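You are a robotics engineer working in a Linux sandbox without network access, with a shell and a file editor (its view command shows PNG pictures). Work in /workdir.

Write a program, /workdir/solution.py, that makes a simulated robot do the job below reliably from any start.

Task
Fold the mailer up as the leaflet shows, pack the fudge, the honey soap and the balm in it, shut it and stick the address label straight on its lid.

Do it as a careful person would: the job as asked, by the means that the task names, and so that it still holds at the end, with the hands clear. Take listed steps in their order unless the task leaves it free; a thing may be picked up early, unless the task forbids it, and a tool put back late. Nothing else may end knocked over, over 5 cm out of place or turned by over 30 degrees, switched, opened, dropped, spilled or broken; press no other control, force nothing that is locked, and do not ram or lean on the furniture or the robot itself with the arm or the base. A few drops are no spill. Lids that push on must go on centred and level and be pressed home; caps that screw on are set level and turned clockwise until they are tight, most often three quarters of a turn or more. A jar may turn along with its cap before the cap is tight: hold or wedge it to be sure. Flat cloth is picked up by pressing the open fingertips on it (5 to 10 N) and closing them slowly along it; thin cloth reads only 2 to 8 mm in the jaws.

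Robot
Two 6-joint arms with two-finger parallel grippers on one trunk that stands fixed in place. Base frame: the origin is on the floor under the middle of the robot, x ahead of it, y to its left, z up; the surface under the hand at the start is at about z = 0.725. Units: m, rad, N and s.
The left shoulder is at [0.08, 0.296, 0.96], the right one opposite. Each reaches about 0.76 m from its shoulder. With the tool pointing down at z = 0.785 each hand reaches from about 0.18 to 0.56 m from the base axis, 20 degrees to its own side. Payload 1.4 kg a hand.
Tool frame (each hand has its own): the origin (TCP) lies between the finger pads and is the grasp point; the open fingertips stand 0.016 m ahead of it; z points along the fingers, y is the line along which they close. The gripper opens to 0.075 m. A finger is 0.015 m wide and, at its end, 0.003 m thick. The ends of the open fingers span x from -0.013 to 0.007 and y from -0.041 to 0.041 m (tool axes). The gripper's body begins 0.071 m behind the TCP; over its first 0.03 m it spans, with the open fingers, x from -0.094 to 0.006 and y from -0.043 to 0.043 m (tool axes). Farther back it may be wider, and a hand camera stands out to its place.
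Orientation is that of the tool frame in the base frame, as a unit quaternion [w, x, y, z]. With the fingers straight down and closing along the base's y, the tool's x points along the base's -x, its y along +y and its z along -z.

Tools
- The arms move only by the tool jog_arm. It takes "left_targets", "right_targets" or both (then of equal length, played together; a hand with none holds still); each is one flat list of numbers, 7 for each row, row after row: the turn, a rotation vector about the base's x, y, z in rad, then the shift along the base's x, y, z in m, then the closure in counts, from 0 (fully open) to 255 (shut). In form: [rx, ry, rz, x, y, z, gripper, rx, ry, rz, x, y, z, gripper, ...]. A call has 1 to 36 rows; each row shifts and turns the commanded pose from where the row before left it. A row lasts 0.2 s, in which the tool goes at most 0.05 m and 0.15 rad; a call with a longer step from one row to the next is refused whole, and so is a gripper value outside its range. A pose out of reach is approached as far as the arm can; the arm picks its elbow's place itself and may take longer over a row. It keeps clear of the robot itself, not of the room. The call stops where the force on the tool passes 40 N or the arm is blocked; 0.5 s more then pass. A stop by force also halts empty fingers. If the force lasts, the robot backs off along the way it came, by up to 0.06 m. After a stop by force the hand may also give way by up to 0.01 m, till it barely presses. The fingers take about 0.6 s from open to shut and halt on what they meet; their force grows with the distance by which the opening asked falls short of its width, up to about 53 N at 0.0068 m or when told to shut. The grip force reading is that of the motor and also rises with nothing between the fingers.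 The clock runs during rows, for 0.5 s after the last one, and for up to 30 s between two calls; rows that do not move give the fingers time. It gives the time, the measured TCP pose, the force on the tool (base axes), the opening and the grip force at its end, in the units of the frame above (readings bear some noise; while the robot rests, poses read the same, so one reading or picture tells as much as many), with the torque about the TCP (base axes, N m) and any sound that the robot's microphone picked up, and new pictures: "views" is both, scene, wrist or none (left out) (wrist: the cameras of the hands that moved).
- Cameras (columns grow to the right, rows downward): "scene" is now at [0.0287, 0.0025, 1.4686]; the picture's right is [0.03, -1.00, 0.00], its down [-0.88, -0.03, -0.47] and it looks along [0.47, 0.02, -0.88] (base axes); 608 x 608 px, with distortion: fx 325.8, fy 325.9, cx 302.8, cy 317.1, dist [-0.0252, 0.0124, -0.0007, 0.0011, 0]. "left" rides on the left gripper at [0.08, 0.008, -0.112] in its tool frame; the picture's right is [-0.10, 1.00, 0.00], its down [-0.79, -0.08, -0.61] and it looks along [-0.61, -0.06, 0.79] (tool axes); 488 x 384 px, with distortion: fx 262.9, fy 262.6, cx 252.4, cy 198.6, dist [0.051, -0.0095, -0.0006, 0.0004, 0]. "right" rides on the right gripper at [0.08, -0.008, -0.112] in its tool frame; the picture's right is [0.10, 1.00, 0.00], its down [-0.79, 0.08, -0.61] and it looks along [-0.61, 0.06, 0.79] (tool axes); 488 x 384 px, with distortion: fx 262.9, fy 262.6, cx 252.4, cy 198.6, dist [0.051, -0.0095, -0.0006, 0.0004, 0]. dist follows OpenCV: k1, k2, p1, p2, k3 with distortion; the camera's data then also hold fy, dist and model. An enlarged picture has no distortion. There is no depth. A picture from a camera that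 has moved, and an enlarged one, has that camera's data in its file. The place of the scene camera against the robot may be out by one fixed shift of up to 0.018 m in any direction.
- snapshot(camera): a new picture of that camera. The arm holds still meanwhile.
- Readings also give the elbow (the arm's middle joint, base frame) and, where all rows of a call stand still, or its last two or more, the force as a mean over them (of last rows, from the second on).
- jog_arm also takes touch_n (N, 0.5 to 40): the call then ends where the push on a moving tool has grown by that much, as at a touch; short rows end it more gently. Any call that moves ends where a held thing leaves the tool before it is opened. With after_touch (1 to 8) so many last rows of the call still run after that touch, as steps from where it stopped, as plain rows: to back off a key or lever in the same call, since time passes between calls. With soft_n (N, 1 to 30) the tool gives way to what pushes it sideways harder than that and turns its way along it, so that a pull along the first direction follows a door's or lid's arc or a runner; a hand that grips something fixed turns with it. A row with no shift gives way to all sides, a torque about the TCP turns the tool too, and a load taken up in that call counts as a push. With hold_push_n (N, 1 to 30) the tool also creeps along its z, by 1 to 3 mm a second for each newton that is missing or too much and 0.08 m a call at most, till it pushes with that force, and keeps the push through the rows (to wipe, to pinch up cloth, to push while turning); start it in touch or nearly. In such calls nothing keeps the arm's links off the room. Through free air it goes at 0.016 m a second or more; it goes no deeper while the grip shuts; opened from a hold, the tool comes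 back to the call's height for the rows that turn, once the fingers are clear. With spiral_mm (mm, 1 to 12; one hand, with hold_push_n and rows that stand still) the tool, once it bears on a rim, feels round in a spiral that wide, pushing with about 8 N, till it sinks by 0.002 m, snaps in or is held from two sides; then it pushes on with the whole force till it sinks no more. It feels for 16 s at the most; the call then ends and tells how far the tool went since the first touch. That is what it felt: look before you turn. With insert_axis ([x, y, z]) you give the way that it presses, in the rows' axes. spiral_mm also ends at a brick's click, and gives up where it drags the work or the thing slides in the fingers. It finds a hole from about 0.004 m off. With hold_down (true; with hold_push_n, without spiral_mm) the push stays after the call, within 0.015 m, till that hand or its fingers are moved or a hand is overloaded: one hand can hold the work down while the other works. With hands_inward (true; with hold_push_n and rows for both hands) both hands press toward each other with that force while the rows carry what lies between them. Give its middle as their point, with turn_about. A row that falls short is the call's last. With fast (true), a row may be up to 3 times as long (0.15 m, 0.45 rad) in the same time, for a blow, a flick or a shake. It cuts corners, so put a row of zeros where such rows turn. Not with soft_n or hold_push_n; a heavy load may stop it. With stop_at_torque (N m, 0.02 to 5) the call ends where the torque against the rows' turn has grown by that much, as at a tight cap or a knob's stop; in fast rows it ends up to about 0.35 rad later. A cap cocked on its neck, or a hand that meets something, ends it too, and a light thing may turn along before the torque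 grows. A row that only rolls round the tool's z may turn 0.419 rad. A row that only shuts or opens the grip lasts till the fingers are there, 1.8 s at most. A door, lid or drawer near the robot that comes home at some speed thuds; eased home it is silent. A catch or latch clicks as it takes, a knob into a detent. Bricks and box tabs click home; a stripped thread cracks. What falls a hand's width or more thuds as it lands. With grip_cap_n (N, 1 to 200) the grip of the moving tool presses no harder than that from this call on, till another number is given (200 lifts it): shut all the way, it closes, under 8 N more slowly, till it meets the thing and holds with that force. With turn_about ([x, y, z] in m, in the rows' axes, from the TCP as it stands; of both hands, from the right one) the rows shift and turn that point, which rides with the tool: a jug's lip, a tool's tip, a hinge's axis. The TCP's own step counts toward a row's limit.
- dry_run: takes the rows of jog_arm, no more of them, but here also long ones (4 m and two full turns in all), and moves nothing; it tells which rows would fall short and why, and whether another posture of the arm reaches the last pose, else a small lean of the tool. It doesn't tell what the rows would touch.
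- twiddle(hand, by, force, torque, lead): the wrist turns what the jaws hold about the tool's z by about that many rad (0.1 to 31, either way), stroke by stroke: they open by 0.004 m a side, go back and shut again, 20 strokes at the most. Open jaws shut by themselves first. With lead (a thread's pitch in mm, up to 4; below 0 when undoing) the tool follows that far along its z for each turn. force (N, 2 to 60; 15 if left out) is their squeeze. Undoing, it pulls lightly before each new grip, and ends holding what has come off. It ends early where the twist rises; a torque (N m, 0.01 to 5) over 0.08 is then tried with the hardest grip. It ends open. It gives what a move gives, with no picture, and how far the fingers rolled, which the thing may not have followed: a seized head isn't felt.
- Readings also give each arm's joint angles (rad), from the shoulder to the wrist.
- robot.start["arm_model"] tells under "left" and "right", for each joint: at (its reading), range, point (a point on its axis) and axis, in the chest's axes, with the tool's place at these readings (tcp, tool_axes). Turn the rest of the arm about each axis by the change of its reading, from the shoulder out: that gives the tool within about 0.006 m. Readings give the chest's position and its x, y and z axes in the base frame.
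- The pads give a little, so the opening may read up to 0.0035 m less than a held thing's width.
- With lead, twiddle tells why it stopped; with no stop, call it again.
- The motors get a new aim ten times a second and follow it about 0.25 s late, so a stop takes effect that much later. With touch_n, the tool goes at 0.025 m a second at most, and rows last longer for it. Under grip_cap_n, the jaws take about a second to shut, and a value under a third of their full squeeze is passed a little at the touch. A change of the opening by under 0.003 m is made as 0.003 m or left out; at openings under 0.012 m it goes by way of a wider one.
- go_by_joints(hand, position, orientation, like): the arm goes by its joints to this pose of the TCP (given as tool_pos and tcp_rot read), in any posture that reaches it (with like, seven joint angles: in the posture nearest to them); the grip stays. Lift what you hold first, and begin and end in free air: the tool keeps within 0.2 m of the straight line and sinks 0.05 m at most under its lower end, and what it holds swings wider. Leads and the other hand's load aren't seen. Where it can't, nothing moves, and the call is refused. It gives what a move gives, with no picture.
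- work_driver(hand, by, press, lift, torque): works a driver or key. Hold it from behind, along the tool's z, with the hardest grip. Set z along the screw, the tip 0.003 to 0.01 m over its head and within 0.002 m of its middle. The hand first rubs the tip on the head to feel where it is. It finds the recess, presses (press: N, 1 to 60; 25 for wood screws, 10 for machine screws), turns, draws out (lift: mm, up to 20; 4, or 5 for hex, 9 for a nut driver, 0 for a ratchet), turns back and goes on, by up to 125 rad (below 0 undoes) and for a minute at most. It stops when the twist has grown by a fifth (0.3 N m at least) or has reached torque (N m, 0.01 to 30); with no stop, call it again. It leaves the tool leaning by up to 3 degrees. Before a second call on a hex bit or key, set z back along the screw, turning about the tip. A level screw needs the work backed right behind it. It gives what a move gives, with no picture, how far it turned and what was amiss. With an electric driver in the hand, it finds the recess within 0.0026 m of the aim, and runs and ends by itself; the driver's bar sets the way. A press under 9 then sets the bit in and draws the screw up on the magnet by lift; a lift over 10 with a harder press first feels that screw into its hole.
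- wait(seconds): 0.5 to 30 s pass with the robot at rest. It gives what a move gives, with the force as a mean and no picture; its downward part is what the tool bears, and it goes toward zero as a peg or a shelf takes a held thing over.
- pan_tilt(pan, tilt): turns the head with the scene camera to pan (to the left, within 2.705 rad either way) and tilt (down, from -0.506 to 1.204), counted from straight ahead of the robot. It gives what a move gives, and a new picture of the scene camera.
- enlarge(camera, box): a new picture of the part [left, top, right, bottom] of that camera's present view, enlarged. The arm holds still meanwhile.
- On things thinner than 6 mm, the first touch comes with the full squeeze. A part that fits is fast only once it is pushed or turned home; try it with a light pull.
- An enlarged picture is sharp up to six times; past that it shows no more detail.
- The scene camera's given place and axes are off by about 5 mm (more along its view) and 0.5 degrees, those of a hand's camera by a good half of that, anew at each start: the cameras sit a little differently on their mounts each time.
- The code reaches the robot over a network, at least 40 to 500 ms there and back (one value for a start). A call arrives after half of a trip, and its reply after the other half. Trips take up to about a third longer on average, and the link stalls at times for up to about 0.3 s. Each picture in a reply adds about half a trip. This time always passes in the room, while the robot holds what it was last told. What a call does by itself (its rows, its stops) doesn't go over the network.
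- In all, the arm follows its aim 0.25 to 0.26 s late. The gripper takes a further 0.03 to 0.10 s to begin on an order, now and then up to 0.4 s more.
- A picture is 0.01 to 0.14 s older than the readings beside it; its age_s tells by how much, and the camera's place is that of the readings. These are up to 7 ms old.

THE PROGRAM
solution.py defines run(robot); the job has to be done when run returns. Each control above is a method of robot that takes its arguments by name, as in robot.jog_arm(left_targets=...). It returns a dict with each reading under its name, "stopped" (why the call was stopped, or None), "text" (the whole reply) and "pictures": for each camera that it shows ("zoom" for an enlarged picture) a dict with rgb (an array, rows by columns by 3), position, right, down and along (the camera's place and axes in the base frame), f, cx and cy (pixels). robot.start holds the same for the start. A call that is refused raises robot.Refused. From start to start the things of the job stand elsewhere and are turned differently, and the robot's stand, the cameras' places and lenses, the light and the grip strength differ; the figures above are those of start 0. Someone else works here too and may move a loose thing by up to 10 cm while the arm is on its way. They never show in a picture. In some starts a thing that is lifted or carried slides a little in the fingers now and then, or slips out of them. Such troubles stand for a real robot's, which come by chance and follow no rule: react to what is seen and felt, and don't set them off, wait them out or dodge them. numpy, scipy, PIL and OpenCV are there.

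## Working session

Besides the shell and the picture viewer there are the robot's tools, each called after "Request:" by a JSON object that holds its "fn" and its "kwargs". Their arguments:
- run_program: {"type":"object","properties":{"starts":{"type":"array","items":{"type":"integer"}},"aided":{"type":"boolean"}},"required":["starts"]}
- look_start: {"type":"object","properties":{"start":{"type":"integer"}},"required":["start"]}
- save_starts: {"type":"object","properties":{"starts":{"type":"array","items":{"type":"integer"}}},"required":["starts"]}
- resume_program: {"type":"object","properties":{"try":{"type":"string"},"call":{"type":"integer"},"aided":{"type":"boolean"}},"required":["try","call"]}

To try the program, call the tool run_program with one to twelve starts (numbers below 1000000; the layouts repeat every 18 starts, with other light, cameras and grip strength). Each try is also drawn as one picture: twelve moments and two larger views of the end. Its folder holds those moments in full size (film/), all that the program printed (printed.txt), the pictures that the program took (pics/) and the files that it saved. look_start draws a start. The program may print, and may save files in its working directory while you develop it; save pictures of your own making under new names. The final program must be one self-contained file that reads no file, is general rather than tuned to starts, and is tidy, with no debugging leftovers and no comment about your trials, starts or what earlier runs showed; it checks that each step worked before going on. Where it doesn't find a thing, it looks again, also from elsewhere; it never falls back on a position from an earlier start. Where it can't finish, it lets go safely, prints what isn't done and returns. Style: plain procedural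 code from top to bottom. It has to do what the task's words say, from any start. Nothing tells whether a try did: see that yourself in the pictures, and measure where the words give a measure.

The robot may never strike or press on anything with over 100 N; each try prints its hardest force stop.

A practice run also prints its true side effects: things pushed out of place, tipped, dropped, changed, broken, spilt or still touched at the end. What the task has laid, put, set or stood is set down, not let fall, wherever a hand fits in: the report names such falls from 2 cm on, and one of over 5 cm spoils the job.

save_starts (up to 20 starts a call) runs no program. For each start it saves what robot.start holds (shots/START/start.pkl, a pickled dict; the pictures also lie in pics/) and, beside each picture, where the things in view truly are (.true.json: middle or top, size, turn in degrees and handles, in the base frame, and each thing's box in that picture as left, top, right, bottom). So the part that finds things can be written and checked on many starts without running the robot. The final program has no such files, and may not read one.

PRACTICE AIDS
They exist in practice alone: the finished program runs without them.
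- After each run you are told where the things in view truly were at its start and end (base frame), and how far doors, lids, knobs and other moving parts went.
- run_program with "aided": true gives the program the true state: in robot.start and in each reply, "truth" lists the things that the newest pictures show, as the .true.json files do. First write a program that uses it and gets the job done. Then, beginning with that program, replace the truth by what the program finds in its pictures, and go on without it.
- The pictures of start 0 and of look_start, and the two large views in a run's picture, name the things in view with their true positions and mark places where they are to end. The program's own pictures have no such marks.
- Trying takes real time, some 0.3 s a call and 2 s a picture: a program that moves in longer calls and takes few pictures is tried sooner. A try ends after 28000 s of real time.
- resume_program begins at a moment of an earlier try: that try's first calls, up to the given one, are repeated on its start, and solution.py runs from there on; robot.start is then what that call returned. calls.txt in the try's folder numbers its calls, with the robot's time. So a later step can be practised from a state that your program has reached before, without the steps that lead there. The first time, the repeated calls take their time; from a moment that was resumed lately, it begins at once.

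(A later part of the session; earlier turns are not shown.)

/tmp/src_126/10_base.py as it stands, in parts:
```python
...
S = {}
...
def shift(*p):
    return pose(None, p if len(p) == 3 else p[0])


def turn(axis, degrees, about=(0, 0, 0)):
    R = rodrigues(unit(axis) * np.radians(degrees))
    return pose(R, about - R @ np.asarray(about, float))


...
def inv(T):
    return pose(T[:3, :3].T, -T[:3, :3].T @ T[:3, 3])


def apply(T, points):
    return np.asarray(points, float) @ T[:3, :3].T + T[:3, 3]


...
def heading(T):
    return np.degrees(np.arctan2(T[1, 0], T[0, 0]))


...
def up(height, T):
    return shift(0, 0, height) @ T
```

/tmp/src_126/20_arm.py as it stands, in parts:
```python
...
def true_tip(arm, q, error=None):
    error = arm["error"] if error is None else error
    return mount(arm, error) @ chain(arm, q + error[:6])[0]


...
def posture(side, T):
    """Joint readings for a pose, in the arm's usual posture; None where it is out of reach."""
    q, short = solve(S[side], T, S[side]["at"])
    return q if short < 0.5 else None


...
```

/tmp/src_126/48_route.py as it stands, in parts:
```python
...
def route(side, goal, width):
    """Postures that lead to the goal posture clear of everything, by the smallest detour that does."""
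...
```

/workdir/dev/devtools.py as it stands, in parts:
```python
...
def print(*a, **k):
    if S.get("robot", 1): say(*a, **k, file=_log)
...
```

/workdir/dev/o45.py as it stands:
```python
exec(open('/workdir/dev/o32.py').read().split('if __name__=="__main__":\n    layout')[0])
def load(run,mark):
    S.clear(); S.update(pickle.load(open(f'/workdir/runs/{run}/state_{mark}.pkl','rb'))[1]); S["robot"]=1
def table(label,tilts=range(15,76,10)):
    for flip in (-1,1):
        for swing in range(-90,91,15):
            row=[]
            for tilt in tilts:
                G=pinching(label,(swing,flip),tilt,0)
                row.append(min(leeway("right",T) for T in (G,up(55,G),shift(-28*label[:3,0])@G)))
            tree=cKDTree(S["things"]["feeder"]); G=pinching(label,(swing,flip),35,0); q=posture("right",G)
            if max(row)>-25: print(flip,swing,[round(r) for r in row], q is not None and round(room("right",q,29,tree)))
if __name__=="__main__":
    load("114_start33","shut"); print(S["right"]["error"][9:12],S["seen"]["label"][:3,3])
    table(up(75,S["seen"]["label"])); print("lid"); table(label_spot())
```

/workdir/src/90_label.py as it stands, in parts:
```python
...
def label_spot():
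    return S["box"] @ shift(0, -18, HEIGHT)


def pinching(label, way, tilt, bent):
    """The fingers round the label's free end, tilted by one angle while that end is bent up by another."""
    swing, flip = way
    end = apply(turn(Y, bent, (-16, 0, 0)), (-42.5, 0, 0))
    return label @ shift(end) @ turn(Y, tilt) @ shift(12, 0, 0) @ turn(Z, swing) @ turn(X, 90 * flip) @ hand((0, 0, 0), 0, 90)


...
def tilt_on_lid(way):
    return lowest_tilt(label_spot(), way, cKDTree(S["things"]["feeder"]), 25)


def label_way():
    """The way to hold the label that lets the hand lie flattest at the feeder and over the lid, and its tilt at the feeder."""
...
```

```bash
cd /workdir && ls runs/131_start52/pics | tr '\n' ' '; cut -c1-400 runs/131_start52/printed.txt | tail; python - <<'E'
exec(open('/workdir/dev/o45.py').read().split('def table')[0])
for r,m in (("130_start52","shut"),("131_start52","label"),("130_start52","label")):
    load(r,m); print(r,m,S["box"][:3,3],heading(S["box"]),{k:round(v) for k,v in S["angles"].items()})
E
grep -n "MARK lwing" -A60 runs/130_start52/log.txt | cut -c1-220
```

```text
655_zoom.json 655_zoom.png 656_scene.json 656_scene.png 657_zoom.json 657_zoom.png 659_right.json 659_right.png 661_scene.json 661_scene.png 662_zoom.json 662_zoom.png 664_right.json 664_right.png 667_zoom.json 667_zoom.png 670_zoom.json 670_zoom.png 671_zoom.json 671_zoom.png 674_zoom.json 674_zoom.png 675_zoom.json 675_zoom.png 677_zoom.json 677_zoom.png 678_zoom.json 678_zoom.png 684_zoom.json 684_zoom.png 692_zoom.json 692_zoom.png 717_zoom.json 717_zoom.png 718_zoom.json 718_zoom.png 719_scene.json 719_scene.png 720_zoom.json 720_zoom.png 721_zoom.json 721_zoom.png ALL DONE
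130_start52 shut [376.  -64.7 725. ] 9.423193549734492 {'left wing': 99, 'back': 90, 'lid': 95, 'left back ear': 89, 'right back ear': 93, 'front': 90, 'left front ear': 88, 'right front ear': 88, 'left outer': 88, 'left top': 89, 'left inner': 90, 'right outer': 91, 'right top': 89, 'right inner': 90, 'tuck': 90, 'right wing': 99}
131_start52 label [360.3 -42.  725. ] 15.449506481418368 {'left wing': 99, 'back': 90, 'lid': 96, 'left back ear': 89, 'right back ear': 93, 'front': 90, 'left front ear': 88, 'right front ear': 88, 'left outer': 88, 'left top': 89, 'left inner': 90, 'right outer': 91, 'right top': 89, 'right inner': 90, 'tuck': 90, 'right wing': 99}
130_start52 label [366.5 -41.4 725. ] 14.23430556810634 {'left wing': 99, 'back': 90, 'lid': 96, 'left back ear': 89, 'right back ear': 93, 'front': 90, 'left front ear': 88, 'right front ear': 88, 'left outer': 88, 'left top': 89, 'left inner': 90, 'right outer': 91, 'right top': 89, 'right inner': 90, 'tuck': 90, 'right wing': 99}
290:cpu 3.4 MARK lwing call 558 t 930.5
291-  place [377.5 -61.3  12. ] 4.3 staying inf 80 [(1, ['rehearse', '<lambda>', 'label_steps', 'label_way'], 40, 33)]
292-   look 0.0002 False
293-  SEEN  [378.2 -60.7] 11.0 lw=99 l=-14 rw=99
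294-T 567  box[382, -57, 726],-80,0 Rbe=90 Rfe=90 Ri=88 Rw=95 Ro=90 Rt=91
295-   detour left (0, 0, 60) (0, 1) 15 13
296-   rim L [-12.7  92.9  65.1] aim[-11.9 102.5  54.3] F[-0.7  1.7  9.9] w0.0 T 571  box[382, -57, 726],-80,0 B=90 F=90 Lbe=90 Lfe=90 Li=93 Lw=97 Lo=90 Lt=87 L=-14 T=86
297-   behind R [ 65.3  -8.2 139.3] aim[ 66.2  -8.  138. ] F[-0.6  0.1  0.7] w74.9 T 573  box[383, -57, 726],-80,0 F=90 Lbe=90 Lfe=90 Li=93 Lw=97 Lo=90 Lt=87 L=-14 Rw=95 T=86
298-   75.0 R [ 29.2  -7.7 143.5] aim[ 28.1  -7.7 144.4] F[3.8 1.2 0.1] w74.9 T 574  box[383, -57, 726],-80,0 F=90 Lbe=90 Lfe=90 Li=93 Lw=97 Lo=90 Lt=87 L=-2 Rw=95 T=86
299-   75.0 R [  2.1  -6.9 148. ] aim[ -3.6  -8.1 146.4] F[ 1.1 -0.2 -1.6] w74.9 T 575  box[382, -57, 726],-80,0 F=90 Lbe=90 Lfe=90 Li=93 Lw=97 Lo=90 Lt=87 L=9 Rw=95 T=86
300-   75.0 R [-17.4  -6.8 142.5] aim[-27.9  -9.2 140.4] F[3.7 0.3 2.5] w74.9 T 576  box[382, -57, 726],-80,0 F=90 Lbe=90 Lfe=90 Li=93 Lw=97 Lo=90 Lt=87 L=22 Rw=95 T=86
301-   75.0 R [-35.9  -7.5 136. ] aim[-48.6 -10.4 133.4] F[ 1.4 -1.8  2.7] w74.9 T 577  box[382, -57, 726],-80,0 F=90 Lbe=90 Lfe=90 Li=93 Lw=97 Lo=90 Lt=87 L=36 Rw=95 T=86
302-   75.0 R [-49.1  -8.4 128.9] aim[-59.8 -10.6 128.6] F[-0.6 -0.4  1.1] w74.9 T 578  box[382, -57, 726],-80,0 F=90 Lbe=90 Lfe=90 Li=93 Lw=97 Lo=90 Lt=87 L=47 Rw=95 T=86
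303-   52.0 R [-43.6  -8.9 126.8] aim[-48.3 -10.  127. ] F[-3.6 -1.1  1.8] w51.8 T 579  box[377, -59, 726],-83,0 F=90 Lbe=90 Lfe=90 Li=93 Lw=97 Lo=90 Lt=87 L=49 Rw=95 T=86
304-   38.829128861267094 R [-36.   -8.4 119.9] aim[-35.7  -9.4 119.7] F[3.3 0.2 2. ] w38.9 T 580  box[376, -60, 726],-84,0 F=90 Lbe=90 Lfe=90 Li=93 Lw=97 Lo=90 Lt=87 L=48 Rw=95 T=90
305-   35.403927604905576 R [-31.4  -8.9 116.7] aim[-29.5  -9.1 116.8] F[1.4 1.6 1.5] w33.8 T 581  box[376, -60, 726],-84,0 F=90 Lbe=90 Lfe=90 Li=93 Lw=97 Lo=90 Lt=87 L=48 Rw=95 T=110
306-   31.511904427362005 R [-27.1  -7.5 113.7] aim[-26.6  -8.6 113.8] F[2.8 2.1 0.1] w30.2 T 584  box[380, -59, 726],-85,0 F=90 Lfe=90 Li=93 Lw=94 Lo=90 Lt=87 L=50 Rw=95 Rt=91 T=120
307-   27.23709936710597 R [-25.2  -6.9 110.4] aim[-26.   -9.3 110.1] F[1.9 1.  0. ] w26.3 T 585  box[384, -57, 726],-85,0 F=90 Lfe=90 Li=93 Lw=94 Lo=90 Lt=87 L=52 Rw=95 Rt=91 T=128
308-   27.237099367106033 R [-28.9  -6.6 102.2] aim[-32.5 -10.5  97.6] F[ 0.2 -0.4  4.1] w26.3 T 586  box[386, -57, 726],-85,0 F=90 Lfe=90 Lw=94 Lt=87 L=58 Rfe=90 Ri=88 Rw=95 Rt=91 T=127
309-   29.1096622479341 R [-35.6  -6.1  85.9] aim[-40.7 -12.   79. ] F[0.8 0.7 3.2] w28.1 T 587  box[386, -57, 726],-85,0 F=90 Lw=94 Lt=87 L=69 Rfe=90 Ri=88 Rw=95 Ro=90 Rt=91 T=121
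310-   35.0 R [-47.6 -11.   82.1] aim[-53.6 -13.9  80. ] F[ 1.5  1.5 -1.9] w34.2 T 588  box[381, -60, 726],-82,0 F=89 Lw=94 Lt=87 L=75 Rfe=90 Ri=88 Rw=95 Ro=90 Rt=91 T=101
311-   40.0 R [-50.2  -9.6  83.5] aim[-56.7 -10.8  81.4] F[-2.1 -1.6  2.2] w39.6 T 589  box[381, -60, 726],-82,0 F=89 Lw=94 Lt=87 L=74 Rfe=90 Ri=88 Rw=95 Ro=90 Rt=91 T=101
312-   42.0 R [-53.9  -9.2  75. ] aim[-60.8  -9.2  72.4] F[-2.4 -1.4  1.7] w42.8 T 590  box[381, -60, 726],-82,0 F=89 Lw=94 Lt=87 L=81 Rfe=90 Ri=88 Rw=95 Ro=90 Rt=91 T=97
313-   42.0 R [-54.9  -8.6  63.8] aim[-62.   -7.9  61.3] F[-1.2 -1.6  2.5] w42.8 T 591  box[381, -60, 726],-82,0 F=89 Lw=94 Lt=87 L=90 Rfe=90 Ri=88 Rw=95 Ro=90 Rt=91 T=90
314-   held R [-55.2  -9.   60.8] aim[-62.   -7.3  58.1] F[-0.7  0.2  6.5] w42.8 T 593  box[381, -60, 726],-82,0 F=89 Lw=94 Lt=87 L=91 Rfe=90 Ri=89 Rw=95 Ro=90 Rt=91 T=88
315-   look 0.0001 False
316-  SEEN  [376.  -64.7] 9.4 lw=99 l=95 rw=99
317-T 598  box[381, -60, 726],-82,0 Rbe=90 Rfe=90 Ri=89 Rw=95 Ro=90 Rt=91
318-cpu 41.6 MARK shut call 598 t 1031.5
319-   found label [ 373.3 -370.4] 16 0.82
320-   hover label 0.78 [-6.9 -1.9  7.2] 0.6 (30, 1) 40 45
321-   found label [ 373.3 -370.4] 16 0.83
322-   hover label 0.78 [-6.7 -1.6  7.1] 0.9 (30, 1) 40 45
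323-   LAB 610 around [-0.2  0.6  1.5] 48.6 (array([ -51.6, -302.8,   75.5]), 8, 0, [0.799, 0.801])
324-   LAB 613 lifted [ 0.  -0.7 -1.8] 0.4 (array([ -56.9, -304. ,  117.5]), 7, 45, [0.813, 0.872])
325-   look 0.0002 False
326-   slide 0.61 [27.7 -9.6] -3.0 through 0.2
327-   LAB 618 above [ 1.2 -0.5  2.7] 0.4 (array([ 17.9, -51.3, 110.5]), -6, 50, [0.802, 0.867])
328-   slide 0.4 [13.2  4.3] -11.1 through 0.0
329-   LAB 621 above [-0.3 -0.7  2.1] 0.4 (array([ 17.8, -43.1, 108.5]), -4, 51, [0.8, 0.867])
330-   LAB 627 pinned [-0.4 -0.9  3.2] 0.4 (array([  7.9, -45.9,  78.5]), 5, 11, [0.788, 0.818])
331-   LAB 635 left [ 2.8 -2.3  1.4] 8.6 (array([  4. , -45. ,  64.5]), 9, 2, [0.787, 0.792])
332-   LAB 657 pressed [ 0.7 -0.7 -0.2] 8.6 (array([  4. , -45. ,  64.5]), 9, 2, [0.787, 0.791])
333-   look 0.1063 False
334-   look 0.0001 True
335-   on lid 0.86 [  2.9 -26.6] 9.0
336-The label sits 27 mm and 9 degrees off its place.
337-cpu 6.5 MARK label call 661 t 1116.2
```

```bash
cd /workdir && cat src/48_route.py | cut -c1-240
```

```text
# ---------------------------------------------------------------- keeping clear of things

BODY = np.array([(86, 0, -135, 20), *[(x, y, -86, 12) for x in (-4, -33, -62, -90) for y in (-43, 0, 43)], (-44, 0, -125, 31),
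                 (-44, 0, -152, 31), (-44, 0, -180, 31), (-82, 0, -110, 15), (15, 0, -138, 8), (50, 0, -136, 8)], float)
FINGER = np.array([(1, 2, -5, 6), (-5, 3, -19, 11), (-3, 5, -38, 10), (-25, 5, -40, 13), (-4, 9, -60, 12), (-28, 9, -60, 14), (-52, 9, -64, 14)], float)
DETOURS = sorted(itertools.product((0, -70, -140), (0, 70, 140, -70), (0, 60, 120, 200)), key=np.linalg.norm)


def bulk(side, q, width):
    """Middles and radii of balls that fill camera, hand, fingers, load, wrist and forearm, in this order."""
    T, points, axes = chain(S[side], q)
    finger = FINGER + (0, width / 2, 0, 0)
    balls = np.vstack([BODY, finger, finger * (1, -1, 1, 1), *S[side]["load"]])
    wrist = apply(T, (-44, 0, -183)) - 45 * axes[4]
    arm = [wrist, (wrist + points[3]) / 2, *np.linspace(points[3], points[2], 6)]
    return np.vstack([apply(T, balls[:, :3]), arm]), np.r_[balls[:, 3], [39] * len(arm)]


def true_bulk(side, q, width):
    arm = S[side]
    p, r = bulk(side, q + arm["error"][:6], width)
    return apply(mount(arm, arm["error"]), p), r


def ease(side, q):
    """How comfortable a posture is: the least of the degrees left in the joints and the millimetres to the robot and the table."""
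    low, high = S[side]["range"].T
    p, r = bulk(side, q, 0.0)
    _, points, _ = chain(S[side], q)
    margins = r + np.r_[26, [10] * (len(p) - 9), [0] * 8]
    trunk = np.hypot(np.maximum(p[:, 0] - 151, 0), np.maximum(np.abs(p[:, 2] - 827) - 20, 0))
    column = np.vstack([np.linspace(points[0] * (1, 1, 0) + 850 * Z, points[1], 5), np.linspace(points[1], points[2], 8)])
    own = np.linalg.norm(p[:-6, None] - column, axis=2).min(1) - margins[:-6] - 40
    p, r = true_bulk(side, q, 0.0)
    table = (p[:, 2] - r)[np.r_[:len(BODY), -8:0]].min() - TABLE + 4
    return min(np.degrees(np.minimum(q - low, high - q)).min(), (trunk - margins).min(), own.min(), table)


def leeway(side, T):
    q = posture(side, T)
    return -100.0 if q is None else ease(side, q)


def block(T, length, width, height):
    """Points that fill a block standing on T."""
    return apply(T, list(itertools.product(*(np.linspace(a, b, int((b - a) / 14) + 2) for a, b in
                                             ((-length / 2, length / 2), (-width / 2, width / 2), (0, height))))))


def panel_points(outline):
    grid = itertools.product(*(np.arange(a + 7, b, 14) for a, b in zip(outline.min(0), outline.max(0))))
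    inner = [(u, v, CARD / 2) for u, v in grid if cv2.pointPolygonTest(outline.astype(np.float32), (float(u), float(v)), False) > 0]
    return np.vstack([*inner, rim_samples(outline, 9.0)[0]] if inner else [rim_samples(outline, 9.0)[0]])


SHEETS = {name: panel_points(panel[3]) for name, panel in PANELS.items()}


def mailer_points(box, angles):
    return np.vstack([apply(box @ panel_pose(name, angles), SHEETS[name]) for name in PANELS])


def room(side, q, width, tree):
    """How far (mm) the arm keeps from these obstacles."""
    p, r = true_bulk(side, q, width)
    return (tree.query(p)[0] - r).min()


def apart(side, q, width):
    """How far (mm) the arm keeps from the other one."""
    other = OTHER[side]
    (p, r), (p2, r2) = bulk(side, q, width), bulk(other, S[other]["aim"], S[other]["width"])
    return (np.linalg.norm(p[:, None] - p2, axis=2) - r[:, None] - r2).min()


def route(side, goal, width):
    """Postures that lead to the goal posture clear of everything, by the smallest detour that does."""
    arm, tree = S[side], cKDTree(np.vstack([mailer_points(S["box"], S["angles"]), *S["things"].values()]))

    def margin(q):
        return min(room(side, q, width, tree), apart(side, q, width) - 5, ease(side, q) + 18, true_tip(arm, q)[2, 3] - TABLE)

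    def worst(stops, bar):
        least = np.inf
        for a, b in zip(stops, stops[1:]):
            for s in np.linspace(0, 1, int(np.abs(b - a).max() / 0.05) + 3)[1:]:
                least = min(least, margin(a + s * (b - a)))
                if least < bar:
                    return least
        return least

    wanted, best = min(22, margin(arm["aim"]) - 3, margin(goal) - 3), (-np.inf, None)
    for (x, y, z), shares in itertools.product(DETOURS, ((0.5,), (0, 1), (0.75,), (0.25,))):
        by = [arm["aim"] + s * (goal - arm["aim"]) for s in shares]
        stops = [solve(arm, shift(x, SIGN[side] * y, z) @ true_tip(arm, q), q)[0] for q in by] + [goal]
        best = max(best, (worst([arm["aim"], *stops], best[0]), stops), key=lambda found: found[0])
        if best[0] >= wanted:
            break
    if (x, y, z) != (0, 0, 0): print("   detour", side, (x, y, z), shares, round(best[0]), round(wanted))  #D
    expect(best[0] >= min(0, wanted - 5), f"the {side} hand finds no free way")
    return best[1]


def travel(goals, width=None):
    """Takes each hand ({side: pose}) through free air. After a stop, the robot is told the goal outright as well."""
    for side, goal in goals.items():
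        arm, q = S[side], posture(side, goal)
        expect(q is not None, f"the {side} hand cannot reach {np.round(goal[:3, 3])}")
        wide = arm["width"] if width is None else width
        if np.abs(q - arm["aim"]).max() > 0.002 or wide != arm["width"]:
            stops = route(side, q, max(wide, arm["width"])) if S["robot"] else [q]
            go(side, *[(stop, wide) for stop in stops], speed=220, settle=1)
        if arm["lost"] and S["robot"]:
            T = chain(arm, q)[0] @ shift(0, 0, -TIP)
            w = rotvec(T)
            half = np.linalg.norm(w) / 2
            with contextlib.suppress(S["robot"].Refused):
                S["reply"] = S["robot"].go_by_joints(hand=side, position=(T[:3, 3] / 1e3).tolist(), like=np.insert(q, 2, 0.0).tolist(),
                                                     orientation=np.r_[np.cos(half), np.sin(half) * unit(w)].tolist())
                arm.update(aim=q, sent=T, lost=False)
        expect(gap(tip(side), goal)[0] < 30, f"the {side} hand did not get to {np.round(goal[:3, 3])}")


def park_pose(side):
    return hand((300, SIGN[side] * 480, 980), SIGN[side] * 20, 15)


def park(*sides):
    travel({side: park_pose(side) for side in sides})


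# ---------------------------------------------------------------- rehearsing steps, to choose where to do them

def on_top(point):
    """How far inside the table's edge a point lies."""
    return cv2.pointPolygonTest(S["table"], (float(point[0]), float(point[1])), True)


def cramp(margin, wanted):
    S["strain"] += max(0.0, wanted - margin) ** 2 / wanted
    if DEBUG and margin < wanted - 1: S["why"].append((round(max(0.0, wanted - margin) ** 2 / wanted), [f.name for f in traceback.extract_stack()[-5:-1]], wanted, round(margin)))  #D
    expect(S["strain"] < S["bar"], "too cramped")


def mime(paths):
    """Takes the hands along their paths in thought only."""
    for side, path in paths.items():
        arm = S[side]
        for item in path:
            place, arm["width"] = place_and_width(item, arm["aim"], arm["width"])
            arm["aim"], short = (place, 0.0) if place.ndim == 1 else solve(arm, place)
            cramp(ease(side, arm["aim"]) - short, 6)
            cramp(room(side, arm["aim"], arm["width"], S["tree"]), 15)
            cramp(apart(side, arm["aim"], arm["width"]) + S["closeness"], 15)
            S["swept"].append(np.c_[true_bulk(side, arm["aim"], arm["width"])])
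            if (p := aim(side)[:3, 3])[2] < TABLE + 8:
                cramp(on_top(p), 12)


def mind(box):
    """Checks, in a rehearsal, that the mailer would lie on the table and clear of other things."""
    if not S["robot"]:
        points = mailer_points(box, S["angles"])
        S["swept"].append(np.c_[points, np.full(len(points), 10.0)])
        cramp(40 * S["tree"].query(points, distance_upper_bound=20)[0].min(), 640)
        cramp(min(on_top(p) for p in apply(box, [(-30, -90, 0), (-30, 90, 0)])), 10)


def rehearse(steps, bar=np.inf, **state):
    """How cramped these steps would be from the present state with these changes (0 is best), and balls that fill the room they take."""
    real = dict(S)
    S.update({side: dict(S[side]) for side in SIDES}, robot=None, strain=0.0, swept=[], bar=bar, closeness=25 * bool(state), **state)
    S.update(angles=dict(S["angles"]), firm=set(S["firm"]), things=dict(S["things"]), tree=cKDTree(np.vstack([*S["things"].values(), 0 * X])))
    S["why"] = WHY; WHY.clear()  #D
    try:
        if state:
            mind(S["box"])
        steps()
        return S["strain"], S["swept"]
    except Failed as why:
        WHY.append((999, str(why)))  #D
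        return np.inf, S["swept"]
    finally:
        S.clear()
        S.update(real)


def least_cramped(choices, steps):
    """The choice with which steps(choice) is least cramped; of nearly equal ones, the earliest."""
    best = (np.inf, choices[0])
    for choice in choices:
        best = min(best, (rehearse(lambda: steps(choice), best[0] - 0.5)[0], choice), key=lambda found: found[0])
        if best[0] < 0.5:
            break
    return best[1]


def lying(x, y, yaw):
    return shift(x, y, TABLE) @ turn(Z, yaw)


def best_place(steps, usual, **state):
    """The place for the mailer where these steps are least cramped: where it lies, or one round a usual place (x, y, yaw)."""
    def oddness(offset):
        return np.linalg.norm(np.multiply(offset, (0.06, 0.03, 0.25)))

    def cost(offset):
        if offset not in costs:
            bar = min(costs.values(), default=np.inf) - oddness(offset)
            costs[offset] = oddness(offset) + rehearse(steps, bar, box=lying(*usual + offset), **state)[0]
        return costs[offset]

    usual, costs = usual + np.r_[(S["left"]["error"][9:11] + S["right"]["error"][9:11]) / 2, 0], {}
    staying = oddness(np.r_[S["box"][:2, 3], heading(S["box"])] - usual) + rehearse(steps, box=S["box"], **state)[0] - 5
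    if staying < 0:
        return S["box"]
    best = min(sorted(itertools.product((0, -32, 32, 64), (0, -48, 48, 96, 144), (0, 16, -16)), key=oddness), key=cost)
    for step in (2, 1):
        moves = [s * step * d for d in np.diag((8, 12, 4)) for s in (1, -1)]
        while cost(better := min((tuple(best + d) for d in moves), key=cost)) < cost(best):
            best = better
    if DEBUG: print("  place", usual + best, round(cost(best), 1), "staying", round(staying, 1), len(costs), rehearse(steps, box=lying(*usual + best), **state) and sorted(WHY, reverse=True)[:3])  #D
    return S["box"] if staying <= cost(best) else lying(*usual + best)
```

```bash
cd /workdir && cat src/60_handling.py | cut -c1-240; cat dev/o32.py | head -20 | cut -c1-200; cat dev/off.py | cut -c1-200
```

```text
# ---------------------------------------------------------------- ways of handling card

FINGERS = np.array([(x, y * np.interp(h, (0, 15, 28, 42, 58), (3, 5, 8, 13, 19)), -h) for h in range(0, 60, 2) for y in (-1, 1)
                    for x in np.linspace(7, -4 - 0.97 * h, 8)])


def on(name, angle, point):
    """Where a point given on the flat blank lies in the mailer's frame, when its panel is folded by this angle."""
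    return apply(panel_pose(name, {**S["angles"], name: angle}), point)


def from_side(side, p, behind, above, spin=0.0):
    """The hand reaching in to p from its own side, its wrist swung by these angles towards the lid and upwards."""
    sign = SIGN[side]
    return S["box"] @ hand(p, -sign * behind, 0, -sign * (90 - above)) @ turn(Z, sign * spin)


def touching(name, angle, point, T):
    """The shut hand, turned as T, with its tips at a point of a folded panel and backed off till it only touches the outside."""
    panel = S["box"] @ panel_pose(name, {**S["angles"], name: angle})
    T = pose(T, apply(panel, (*point, CARD / 2)))
    p = apply(inv(panel) @ T, FINGERS)
    outline = PANELS[name][3].astype(np.float32)
    over = np.array([cv2.pointPolygonTest(outline, (float(u), float(v)), False) >= 0 for u, v, _ in p])
    return shift(-panel[:3, 2] * np.max(p[over, 2])) @ T


def reached(side, T):
    q, short = solve(S[side], T, joints(side))
    expect(short < 8, f"the {side} hand cannot reach {np.round(T[:3, 3])}")
    return q


def expect_grip(side, width, slack, what):
    if S["robot"]:
        expect(abs(opening(side) - width) < slack, f"the {side} hand does not hold the {what} (it is {opening(side):.1f} mm open)")


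def lead(side, T, width=None, steady=False, **options):
    """Goes to a pose against a load, ahead of it by as much as the soft joints are now behind.

    With steady, the other hand, which holds the mailer, makes up for what it has given way.
    """
    other = OTHER[side]
    paths = {side: [(reached(side, T) + S[side]["aim"] - joints(side), S[side]["width"] if width is None else width)]}
    if steady:
        paths[other] = [S[other]["aim"] + S["steady"]["joints"] - joints(other)]
    move(paths, **{"speed": 80, **options})


def relax(side, *path):
    """Takes the load off both hands after a steadied push."""
    move({side: path, OTHER[side]: [S["steady"]["aim"]] * len(path)}, speed=60)


def loaded(side, T, push, point=(0, 0, 0)):
    """Joint aims that make the soft arm rest at T while a point of the hand pushes with this force (N)."""
    q = reached(side, T)
    now, points, axes = chain(S[side], q)
    return q + np.cross(axes, (apply(now, point) - points) / 1e3) @ push / STIFFNESS


def bear_down(side, spot, load, aside=0.0):
    """From a place without load just above a spot, presses down on it with about this force, and with another aside."""
    if not S["robot"]:
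        return go(side, spot)
    free = force(side)[2]
    go(side, loaded(side, up(-load / 12, spot), aside - 0.8 * load * Z), speed=40, settle=2)
    for _ in range(4):
        missing = load - (force(side)[2] - free)
        if abs(missing) < 1.5 + 0.1 * load:
            break
        go(side, up(-np.clip(missing / 4, -2, 3), aim(side)), speed=20, settle=2)


def hold(side, spot, load, aside=0.0):
    """Presses the shut fingers on a spot of the mailer, which follows them as far as they slide."""
    travel({side: up(80, spot)}, 0.0)
    go(side, up(6, spot), settle=1)
    bear_down(side, spot, load, aside)
    S["box"] = shift((tip(side) - spot)[:3, 3] * (1, 1, 0)) @ S["box"]


def ease_off(*sides, rise=60):
    """Lets the arms' springs relax and lifts the hands."""
    move({side: [up(2, tip(side)), up(10, tip(side))] for side in sides}, speed=50)
    move({side: [up(rise, aim(side))] for side in sides}, speed=200)


def is_shut():
    return S["angles"].get("lid", 0.0) > 70


def drag(goal, spots):
    """Slides the mailer over the table under the fingertips, set down at these spots (u, v, yaw and pitch of a left hand)."""
    w = HEIGHT if is_shut() else CARD
    spots = {side: S["box"] @ hand((u, SIGN[side] * v, w), SIGN[side] * yaw, pitch) for side, (u, v, yaw, pitch) in spots.items()}
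    travel({side: up(90, spot) for side, spot in spots.items()}, 0.0)
    move({side: [up(6, spot)] for side, spot in spots.items()}, settle=1)
    for side, spot in spots.items():
        bear_down(side, spot, 9)
    ends = {side: goal @ inv(S["box"]) @ tip(side) for side in spots}
    for _ in range(3 if S["robot"] else 1):
        move({side: [shift((end - tip(side))[:3, 3] * (1, 1, 0)) @ aim(side)] for side, end in ends.items()}, speed=60, settle=1)
    ease_off(*spots)
    S["box"] = blend(S["box"], goal, 0.85)


def bring(goal):
    """Drags the mailer to a place, round whatever stands in its way."""
    def sweep(via):
        for A, B in ((S["box"], via), (via, goal)):
            for s in (0.2, 0.4, 0.6, 0.8):
                mind(blend(A, B, s))

    if is_shut():
        choices = list(itertools.product((0,), (70, 55), (-75, -90, -45), (30, 40, 20)))
    elif "front" in S["angles"]:
        choices = list(itertools.product((-5,), (175, 155, 200), (-90, -75), (14, 30)))
    elif S["angles"]:
        choices = list(itertools.product((-5,), (125, 175, 70), (-90, -75), (14, 0, 30)))
    else:
        choices = list(itertools.product((30, -30), (125, 175, 70), (0, -45, -90, 45), (14, 0, 30)))
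    for _ in range(6):
        far, angle = gap(S["box"], goal)
        if far < 8 and angle < 3:
            return
        vias = [goal] + [via for via in (pose(goal, S["box"][:3, 3]), pose(S["box"], goal[:3, 3])) if angle > 8 and far > 20]
        via, spots = min(vias, key=lambda via: rehearse(lambda: sweep(via))[0] + 10 * (via is not goal)), {}
        for side in SIDES:
            spots[side] = least_cramped(choices, lambda spot: drag(via, {**spots, side: spot}))
        print("  drag", spots, via is goal, rehearse(lambda: sweep(via))[0], rehearse(lambda: drag(via, spots))[0])  #D
        drag(via, spots)
        park(*SIDES)
        locate_mailer()
        show(); truth()  #D
    expect(gap(S["box"], goal)[0] < 15, "the mailer did not slide where it should")


def take_handle(side):
    """Pinches the raised front wall, stands it upright and holds the mailer down by it."""
    def grip(angle):
        return S["box"] @ turn(Y, angle - 90, (-56.5, 0, CARD / 2)) @ hand((-56.5, SIGN[side] * 38, 27), -SIGN[side] * 90, 33)

    G = grip(S["angles"]["front"])
    travel({side: up(40, G @ shift(0, 0, -45))}, 36.0)
    go(side, G @ shift(0, 0, -45), G, speed=100, settle=1)
    go(side, 0.0, settle=3, grip_cap_n=200)
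    expect_grip(side, 4, 3, "front wall")
    go(side, grip(90), speed=40, settle=1)
    S["angles"]["front"] = 90.0
    bear_down(side, grip(90), 10)
    look_at_mailer()
    S["handle"] = inv(S["box"]) @ tip(side)
    st("handle", side); show()  #D


def pinch_side_wall(side, pitch):
    G = S["box"] @ hand((-33, SIGN[side] * 88.5, 42) if pitch > 20 else (-22, SIGN[side] * 88.5, 34), 0, pitch)
    travel({side: up(100, G)}, 34.0)
    go(side, G, speed=100, settle=1)
    go(side, 0.0, settle=3, grip_cap_n=25)
    expect_grip(side, 9.5, 3.5, "side wall")
    return G


def take_side_wall(side, pitch):
    """Holds the mailer down by a finished side wall."""
    bear_down(side, pinch_side_wall(side, pitch), 12)
    look_at_mailer()
    S["handle"] = inv(S["box"]) @ tip(side)
    S["steady"] = {"joints": joints(side), "aim": S[side]["aim"]}
    st("wall", side); show()  #D


def leave_handle(side):
    go(side, tip(side), speed=40)
    go(side, 28.0, settle=1, grip_cap_n=200)
    go(side, aim(side) @ shift(0, 0, -70), speed=150)
    park(side)
    look_at_mailer()


def carry_tray(side, pitch, goal):
    G = pinch_side_wall(side, pitch)
    end = goal @ inv(S["box"]) @ G
    go(side, up(8, G), up(8, end), end, speed=80, settle=1)
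    S["box"] = goal
    leave_handle(side)


def move_mailer(goal):
    """Carries the mailer by a finished side wall, or drags it if it has none or is shut."""
    ways = [(side, pitch) for side in SIDES if f"{side} inner" in S["firm"] for pitch in (30, 22 if "tuck" in S["firm"] else 8)]
    if not ways or is_shut():
        return bring(goal)
    for _ in range(2):
        if max(gap(S["box"], goal)) > 5:
            carry_tray(*least_cramped(ways, lambda way: carry_tray(*way, goal)), goal)
            show(); truth()  #D


def retreat():
    """Lets go gently and takes both hands away. A good that is still held goes back where it came from."""
    if S["left"]["load"] and opening("left") > 40:
        go("left", pose(tip("left"), (*tip("left")[:2, 3], TABLE + 110)))
        travel({"left": up(40, S["picked"])})
        go("left", S["picked"], speed=60, settle=1)
    S["left"]["load"] = []
    away = [side for side in SIDES if gap(tip(side), park_pose(side))[0] > 30]
    for side in away:
        go(side, tip(side), speed=40)
        go(side, min(OPEN, opening(side) + 18) if opening(side) > 1 else S[side]["width"], grip_cap_n=200, settle=1)
        q = solve(S[side], aim(side) @ shift(0, 0, -35))[0]
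        go(side, q, solve(S[side], up(60, true_tip(S[side], q)), q)[0], speed=80)
    park(*SIDES)
exec(open('/workdir/dev/o24.py').read().split('if __name__')[0])
import traceback,time
DEBUG,WHY=1,[]
def truth(*a,**k):pass
st=show=photo=lab=goods=truth
_print=print
def print(*a,**k):
    if S.get("robot",1): _print(*a,**k)
def layout(n):
    s=pickle.load(open(f'/workdir/shots/{n}/start.pkl','rb'))
    S.clear(); S.update(robot=1,reply=s,scene=np.eye(4),angles={},firm=set(),things={},seen={},clicks=0,**{sd:read_arm(s,sd) for sd in SIDES})
    for sd in SIDES: S[sd]["aim"]=posture(sd,park_pose(sd))
    survey_table(view_of(s["pictures"]["scene"],"scene"))
    t=things(n); l=t['address label']; T=shift(*1e3*np.array(l['centre'][:2]),TABLE)@turn(Z,l['yaw']+90)
    S["things"].update(feeder=block(T @ shift(39, 0, 0), 116, 120, 75), label=block(T @ shift(-30, 0, 66), 25, 60, 9)); S["seen"]["label"]=T
    S["box"]=lying(*1e3*np.array(t['mailer']['centre'][:2]),t['mailer']['yaw']+90)
    return t
A1={"back":86.,"lid":-28.,"left wing":28.,"left back ear":-25.,"right back ear":-25.}
A2={**A1,"front":82.,"back":78.,"left front ear":-14.,"right front ear":-14.}
A3={**A2,"right front ear":88.,"right back ear":88.}
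"""offline: exec this to get the source, arms of start 0 and clearance checks"""
import sys,pickle,json,glob
exec(''.join(open(f).read() for f in sorted(glob.glob('/workdir/src/*.py'))))
np.set_printoptions(precision=1, suppress=True, linewidth=220)
_st=pickle.load(open('/workdir/shots/0/start.pkl','rb'))
for _s in SIDES: S[_s]=read_arm(_st,_s)
def line(a,b,r,step=8):
    a,b=vec(*a),vec(*b);n=int(np.linalg.norm(b-a)/step)+2
    return [(*(a+(b-a)*t),r) for t in np.linspace(0,1,n)]
def hand_balls(w):
    out={}
    for nm,sg in(('fA',-1),('fB',1)):
        P=[]
        for h in list(range(1,30,4))+list(range(30,75,6)):
            t=np.interp(h,[0,15,28,42,58,68],[3,5,8,13,19,24]);xb=np.interp(h,[0,20,40,60,70],[-4,-24,-42,-62,-95])
            for y in(1,t-1): P+=line((6,sg*(w/2+y),-h),(xb+1,sg*(w/2+y),-h),1,6)
        out[nm]=np.array(P)
    hw=max(43,w/2+24);P=[]
    for y in np.linspace(-43+12,43-12,6):P+=line((-88,y,-88),(-6,y,-88),12)
    for sg in(-1,1):P+=line((-93,sg*(hw-7),-78),(-1,sg*(hw-7),-78),7)
    out['plate']=np.array(P)
    out['motor']=np.array(line((-44,0,-110),(-44,0,-185),31)+line((-82,0,-105),(-82,0,-115),15))
    out['cam']=np.array(line((-15,0,-139),(86,0,-135),5)+[(86,0,-135,18)])
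    return out
def balls(side,q,w):
    T,pts,ax=chain(S[side],q)
    out={k:np.c_[apply(T,v[:,:3]),v[:,3]] for k,v in hand_balls(w).items()}
    c=apply(T,(-44,0,-183));o=-ax[4]
    out['wrist']=np.array(line(c+30*o,c+62*o,35)+line(c+45*o,pts[3],38))
    out['fore']=np.array(line(pts[3],pts[2],40,15));out['upper']=np.array(line(pts[2],pts[1],42,15))
    return out
def poly_dist(P,poly):
    a=poly;b=np.roll(poly,-1,0);d=b-a
    t=np.clip(((P[:,None]-a)*d).sum(2)/((d*d).sum(1)+1e-9),0,1)
    dist=np.linalg.norm(P[:,None]-(a+t[...,None]*d),axis=2).min(1)
    cross=((a[:,1]>P[:,None,1])!=(b[:,1]>P[:,None,1]))&(P[:,None,0]<a[:,0]+(P[:,None,1]-a[:,1])*d[:,0]/(d[:,1]+1e-9))
    return np.where(cross.sum(1)%2==1,0,dist)
MARG={'cam':15,'plate':9,'motor':15,'fA':17,'fB':17,'wrist':0,'fore':0}
def gaps(side,T,w,box,angles,skip=(),other=None,q0=None):
    q,e=solve(S[side],T,S[side]['at'] if q0 is None else q0)
    if e>1: return {'UNREACH':-e},q
    lo,hi=S[side]['range'].T;m=np.degrees(np.minimum(q-lo,hi-q))
    G={f'j{m.argmin()+1}':m.min()}
    B=balls(side,q,w)
    P=np.vstack([v for k,v in B.items() if k not in('upper',)]);names=np.array(sum([[k]*len(v) for k,v in B.items() if k!='upper'],[]))
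    fing=(names=='fA')|(names=='fB')
    def put(tag,d):
        i=d.argmin();G[f'{names[i]}-{tag}']=d[i]
    put('table',P[:,2]-P[:,3]-TABLE+fing*15)
    put('robot',np.hypot(np.maximum(P[:,0]-151,0),np.maximum(np.abs(P[:,2]-827)-20,0))-P[:,3]-np.array([MARG[k] for k in names]))
    for nm in PANELS if angles is not None else ():
        L=apply(inv(box@panel_pose(nm,angles)),P[:,:3])
        d=np.hypot(poly_dist(L[:,:2],PANELS[nm][3]),np.maximum(np.abs(L[:,2]-1.5)-1.5,0))-P[:,3]
        put(nm,d+fing*(100 if nm in skip else 5))
    if other is not None:
        os_=OTHER[side];key=other[0].tobytes()
        if key not in _oc:
            qo,_=solve(S[os_],other[0],S[os_]['at']);O=balls(os_,qo,other[1]);_oc[key]=(np.vstack(list(O.values())),sum([[k]*len(v) for k,v in O.items()],[]))
        O,on_=_oc[key]
        D=cdist(P[:,:3],O[:,:3])-P[:,None,3]-O[None,:,3];i,j=np.unravel_index(D.argmin(),D.shape)
        G[f'{names[i]}/{on_[j]}']=D[i,j]-OM
    return G,q
_oc={};OM=15
from scipy.spatial.distance import cdist
def report(side,T,w,box,angles,skip=(),other=None,margin=15,q0=None):
    G,q=gaps(side,T,w,box,angles,skip,other,q0)
    return ', '.join(f'{k} {v:.0f}' for i,(k,v) in enumerate(sorted(G.items(),key=lambda kv:kv[1])) if v<margin or i==0),q
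```

```bash
cd /workdir && cat > dev/o53.py <<'E'
exec(open('/workdir/dev/o45.py').read().split('def table')[0])
for r in sys.argv[1:]:
    load(r,"shut")
    label=up(75,S["seen"]["label"]); way,tilt=label_way()
    S["right"]["aim"]=posture("right",up(55, pinching(label, way, tilt, tilt)))
    spot, t2, grip = label_spot(), tilt_on_lid(way), pinching(np.eye(4), way, 0, 0)
    droop=t2+7
    H=spot @ shift(42.5, 0, 20) @ turn(Y, droop) @ shift(-42.5, 0, 0)@turn(Y, t2-droop, (-16, 0, 0)) @ grip
    q=posture("right",H); stops=[S["right"]["aim"]]+route("right",q,0.0)
    print(r,way,tilt,t2,len(stops),np.degrees(stops[0]),np.degrees(q))
    for a,b in zip(stops,stops[1:]):
        for s in np.linspace(0,1,11):
            L=true_tip(S["right"],a+s*(b-a))@inv(grip)@turn(Y,7,(-16,0,0))
            print("  ",round(s,1),*apply(inv(S["box"])@L,[(42.5,30,0),(42.5,-30,0)]))
E
python dev/o53.py 130_start52 129_start35 130_start41; grep -n '"load"\]' src/*.py | cut -c1-200
```

```text
130_start52 (30, 1) 40 45 3 [-48.3  28.  118.   46.7  36.4   6.6] [ 19.1   4.8 154.3 -32.   67.8 102.4]
   0.0 [ -33.2 -268.    87.2] [ -25.2 -327.5   87.2]
   0.1 [ -28.7 -255.5   78.9] [ -19.7 -314.8   79.4]
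   0.2 [ -24.2 -243.4   71. ] [ -14.3 -302.5   72.2]
   0.3 [ -19.5 -231.5   63.7] [  -9.  -290.5   65.7]
   0.4 [ -14.7 -219.8   57.1] [  -3.7 -278.7   59.9]
   0.5 [  -9.7 -208.1   51.2] [   1.5 -266.9   54.9]
   0.6 [  -4.5 -196.4   46.1] [   6.7 -255.2   50.8]
   0.7 [   0.8 -184.6   41.8] [  12.  -243.2   47.4]
   0.8 [   6.3 -172.4   38.5] [  17.1 -231.1   45. ]
   0.9 [  11.8 -159.9   36.1] [  22.2 -218.6   43.4]
   1.0 [  17.3 -147.    34.8] [  27.  -205.6   42.7]
   0.0 [  17.3 -147.    34.8] [  27.  -205.6   42.7]
   0.1 [  22.7 -133.5   34.5] [  31.6 -192.2   43. ]
   0.2 [  27.8 -119.5   35.4] [  35.9 -178.3   44.2]
   0.3 [  32.5 -104.8   37.4] [  39.6 -163.7   46.3]
   0.4 [ 36.7 -89.6  40.6] [  42.8 -148.6   49.3]
   0.5 [ 40.2 -73.7  45.1] [  45.2 -133.    53.2]
   0.6 [ 42.9 -57.3  50.7] [  46.8 -116.8   58. ]
   0.7 [ 44.6 -40.5  57.7] [  47.4 -100.1   63.7]
   0.8 [ 45.2 -23.2  65.8] [ 47.  -83.   70.2]
   0.9 [44.6 -5.7 75.2] [ 45.4 -65.6  77.6]
   1.0 [42.5 12.  85.7] [ 42.5 -48.   85.7]
129_start35 (15, 1) 40 25 3 [-44.4  -0.  152.3   0.4  44.2  46.5] [ 44.8  26.8 152.3 -61.8 111.7 105.9]
   0.0 [ -37.  -332.8   87.2] [ -38.9 -392.8   87.2]
   0.1 [ -28.4 -323.8   77.3] [ -29.4 -383.8   78.6]
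   0.2 [ -19.5 -314.3   68.4] [ -19.6 -374.2   71.1]
   0.3 [ -10.3 -304.1   60.4] [  -9.7 -364.    64.5]
   0.4 [  -0.9 -293.2   53.5] [   0.3 -352.9   59. ]
   0.5 [   8.6 -281.3   47.7] [  10.2 -340.9   54.5]
   0.6 [  18.1 -268.4   43. ] [  19.9 -327.8   51. ]
   0.7 [  27.3 -254.4   39.4] [  29.3 -313.7   48.5]
   0.8 [  36.2 -239.2   36.9] [  38.2 -298.3   46.9]
   0.9 [  44.5 -222.8   35.5] [  46.4 -281.8   46.3]
   1.0 [  52.  -205.2   35.2] [  53.8 -264.1   46.6]
   0.0 [  52.  -205.2   35.2] [  53.8 -264.1   46.6]
   0.1 [  58.5 -186.4   36.1] [  60.  -245.3   47.7]
   0.2 [  63.8 -166.6   38. ] [  65.  -225.4   49.6]
   0.3 [  67.7 -145.7   40.9] [  68.5 -204.6   52.2]
   0.4 [  69.9 -124.    44.8] [  70.5 -183.    55.5]
   0.5 [  70.4 -101.7   49.7] [  70.7 -160.9   59.5]
   0.6 [ 69.  -78.9  55.4] [  69.  -138.3   63.9]
   0.7 [ 65.6 -55.8  62. ] [  65.4 -115.4   68.9]
   0.8 [ 60.  -32.8  69.3] [ 59.8 -92.6  74.2]
   0.9 [ 52.3 -10.1  77.2] [ 52.1 -70.1  79.8]
   1.0 [42.5 12.  85.7] [ 42.5 -48.   85.7]
130_start41 (-15, -1) 45 35 3 [ 24.2  -1.9 149.4  10.2 129.8 -47.5] [ 65.9  46.2  84.2  41.6 144.  -20.4]
   0.0 [   2.3 -357.9   83.9] [ -18.6 -414.1   83.9]
   0.1 [  12.9 -343.4   87.3] [  -7.2 -399.9   87.4]
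   0.2 [  22.8 -328.1   90.3] [   3.6 -385.    90.4]
   0.3 [  32.  -312.2   93. ] [  13.7 -369.3   93.2]
   0.4 [  40.4 -295.6   95.3] [  23.  -353.    95.5]
   0.5 [  48.  -278.3   97.2] [  31.5 -336.    97.5]
   0.6 [  54.8 -260.6   98.8] [  39.2 -318.5   99.1]
   0.7 [  60.6 -242.3  100. ] [  46.  -300.5  100.4]
   0.8 [  65.5 -223.6  100.8] [  51.9 -282.   101.3]
   0.9 [  69.4 -204.4  101.3] [  56.9 -263.1  101.8]
   1.0 [  72.3 -185.   101.5] [  60.8 -243.9  102. ]
   0.0 [  72.3 -185.   101.5] [  60.8 -243.9  102. ]
   0.1 [  74.2 -165.3  101.3] [  63.7 -224.4  101.8]
   0.2 [  75.  -145.4  100.8] [  65.6 -204.7  101.3]
   0.3 [  74.8 -125.4  100. ] [  66.5 -184.8  100.4]
   0.4 [  73.4 -105.4   98.8] [  66.2 -164.9   99.2]
   0.5 [ 71.  -85.3  97.3] [  64.9 -145.    97.7]
   0.6 [ 67.4 -65.4  95.6] [  62.6 -125.2   95.9]
   0.7 [ 62.8 -45.6  93.5] [  59.1 -105.5   93.8]
   0.8 [ 57.1 -26.1  91.2] [ 54.6 -86.   91.4]
   0.9 [50.3 -6.9 88.6] [ 49.1 -66.8  88.7]
   1.0 [42.5 12.  85.7] [ 42.5 -48.   85.7]
src/20_arm.py:162:            expect("left the tool" in reply["stopped"] and stops < 3 and not S["left"]["load"], reply["stopped"])
src/48_route.py:15:    balls = np.vstack([BODY, finger, finger * (1, -1, 1, 1), *S[side]["load"]])
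src/60_handling.py:207:    if S["left"]["load"] and opening("left") > 40:
src/60_handling.py:211:    S["left"]["load"] = []
src/78_pack.py:79:    S["left"]["load"] = [(*apply(inv(gripping(np.eye(4), pitch)), (x * (length - width) / 2, 0, 9)), width / 2 + 3) for x in (-1, 1)]
src/78_pack.py:87:    S["left"]["load"] = []
```

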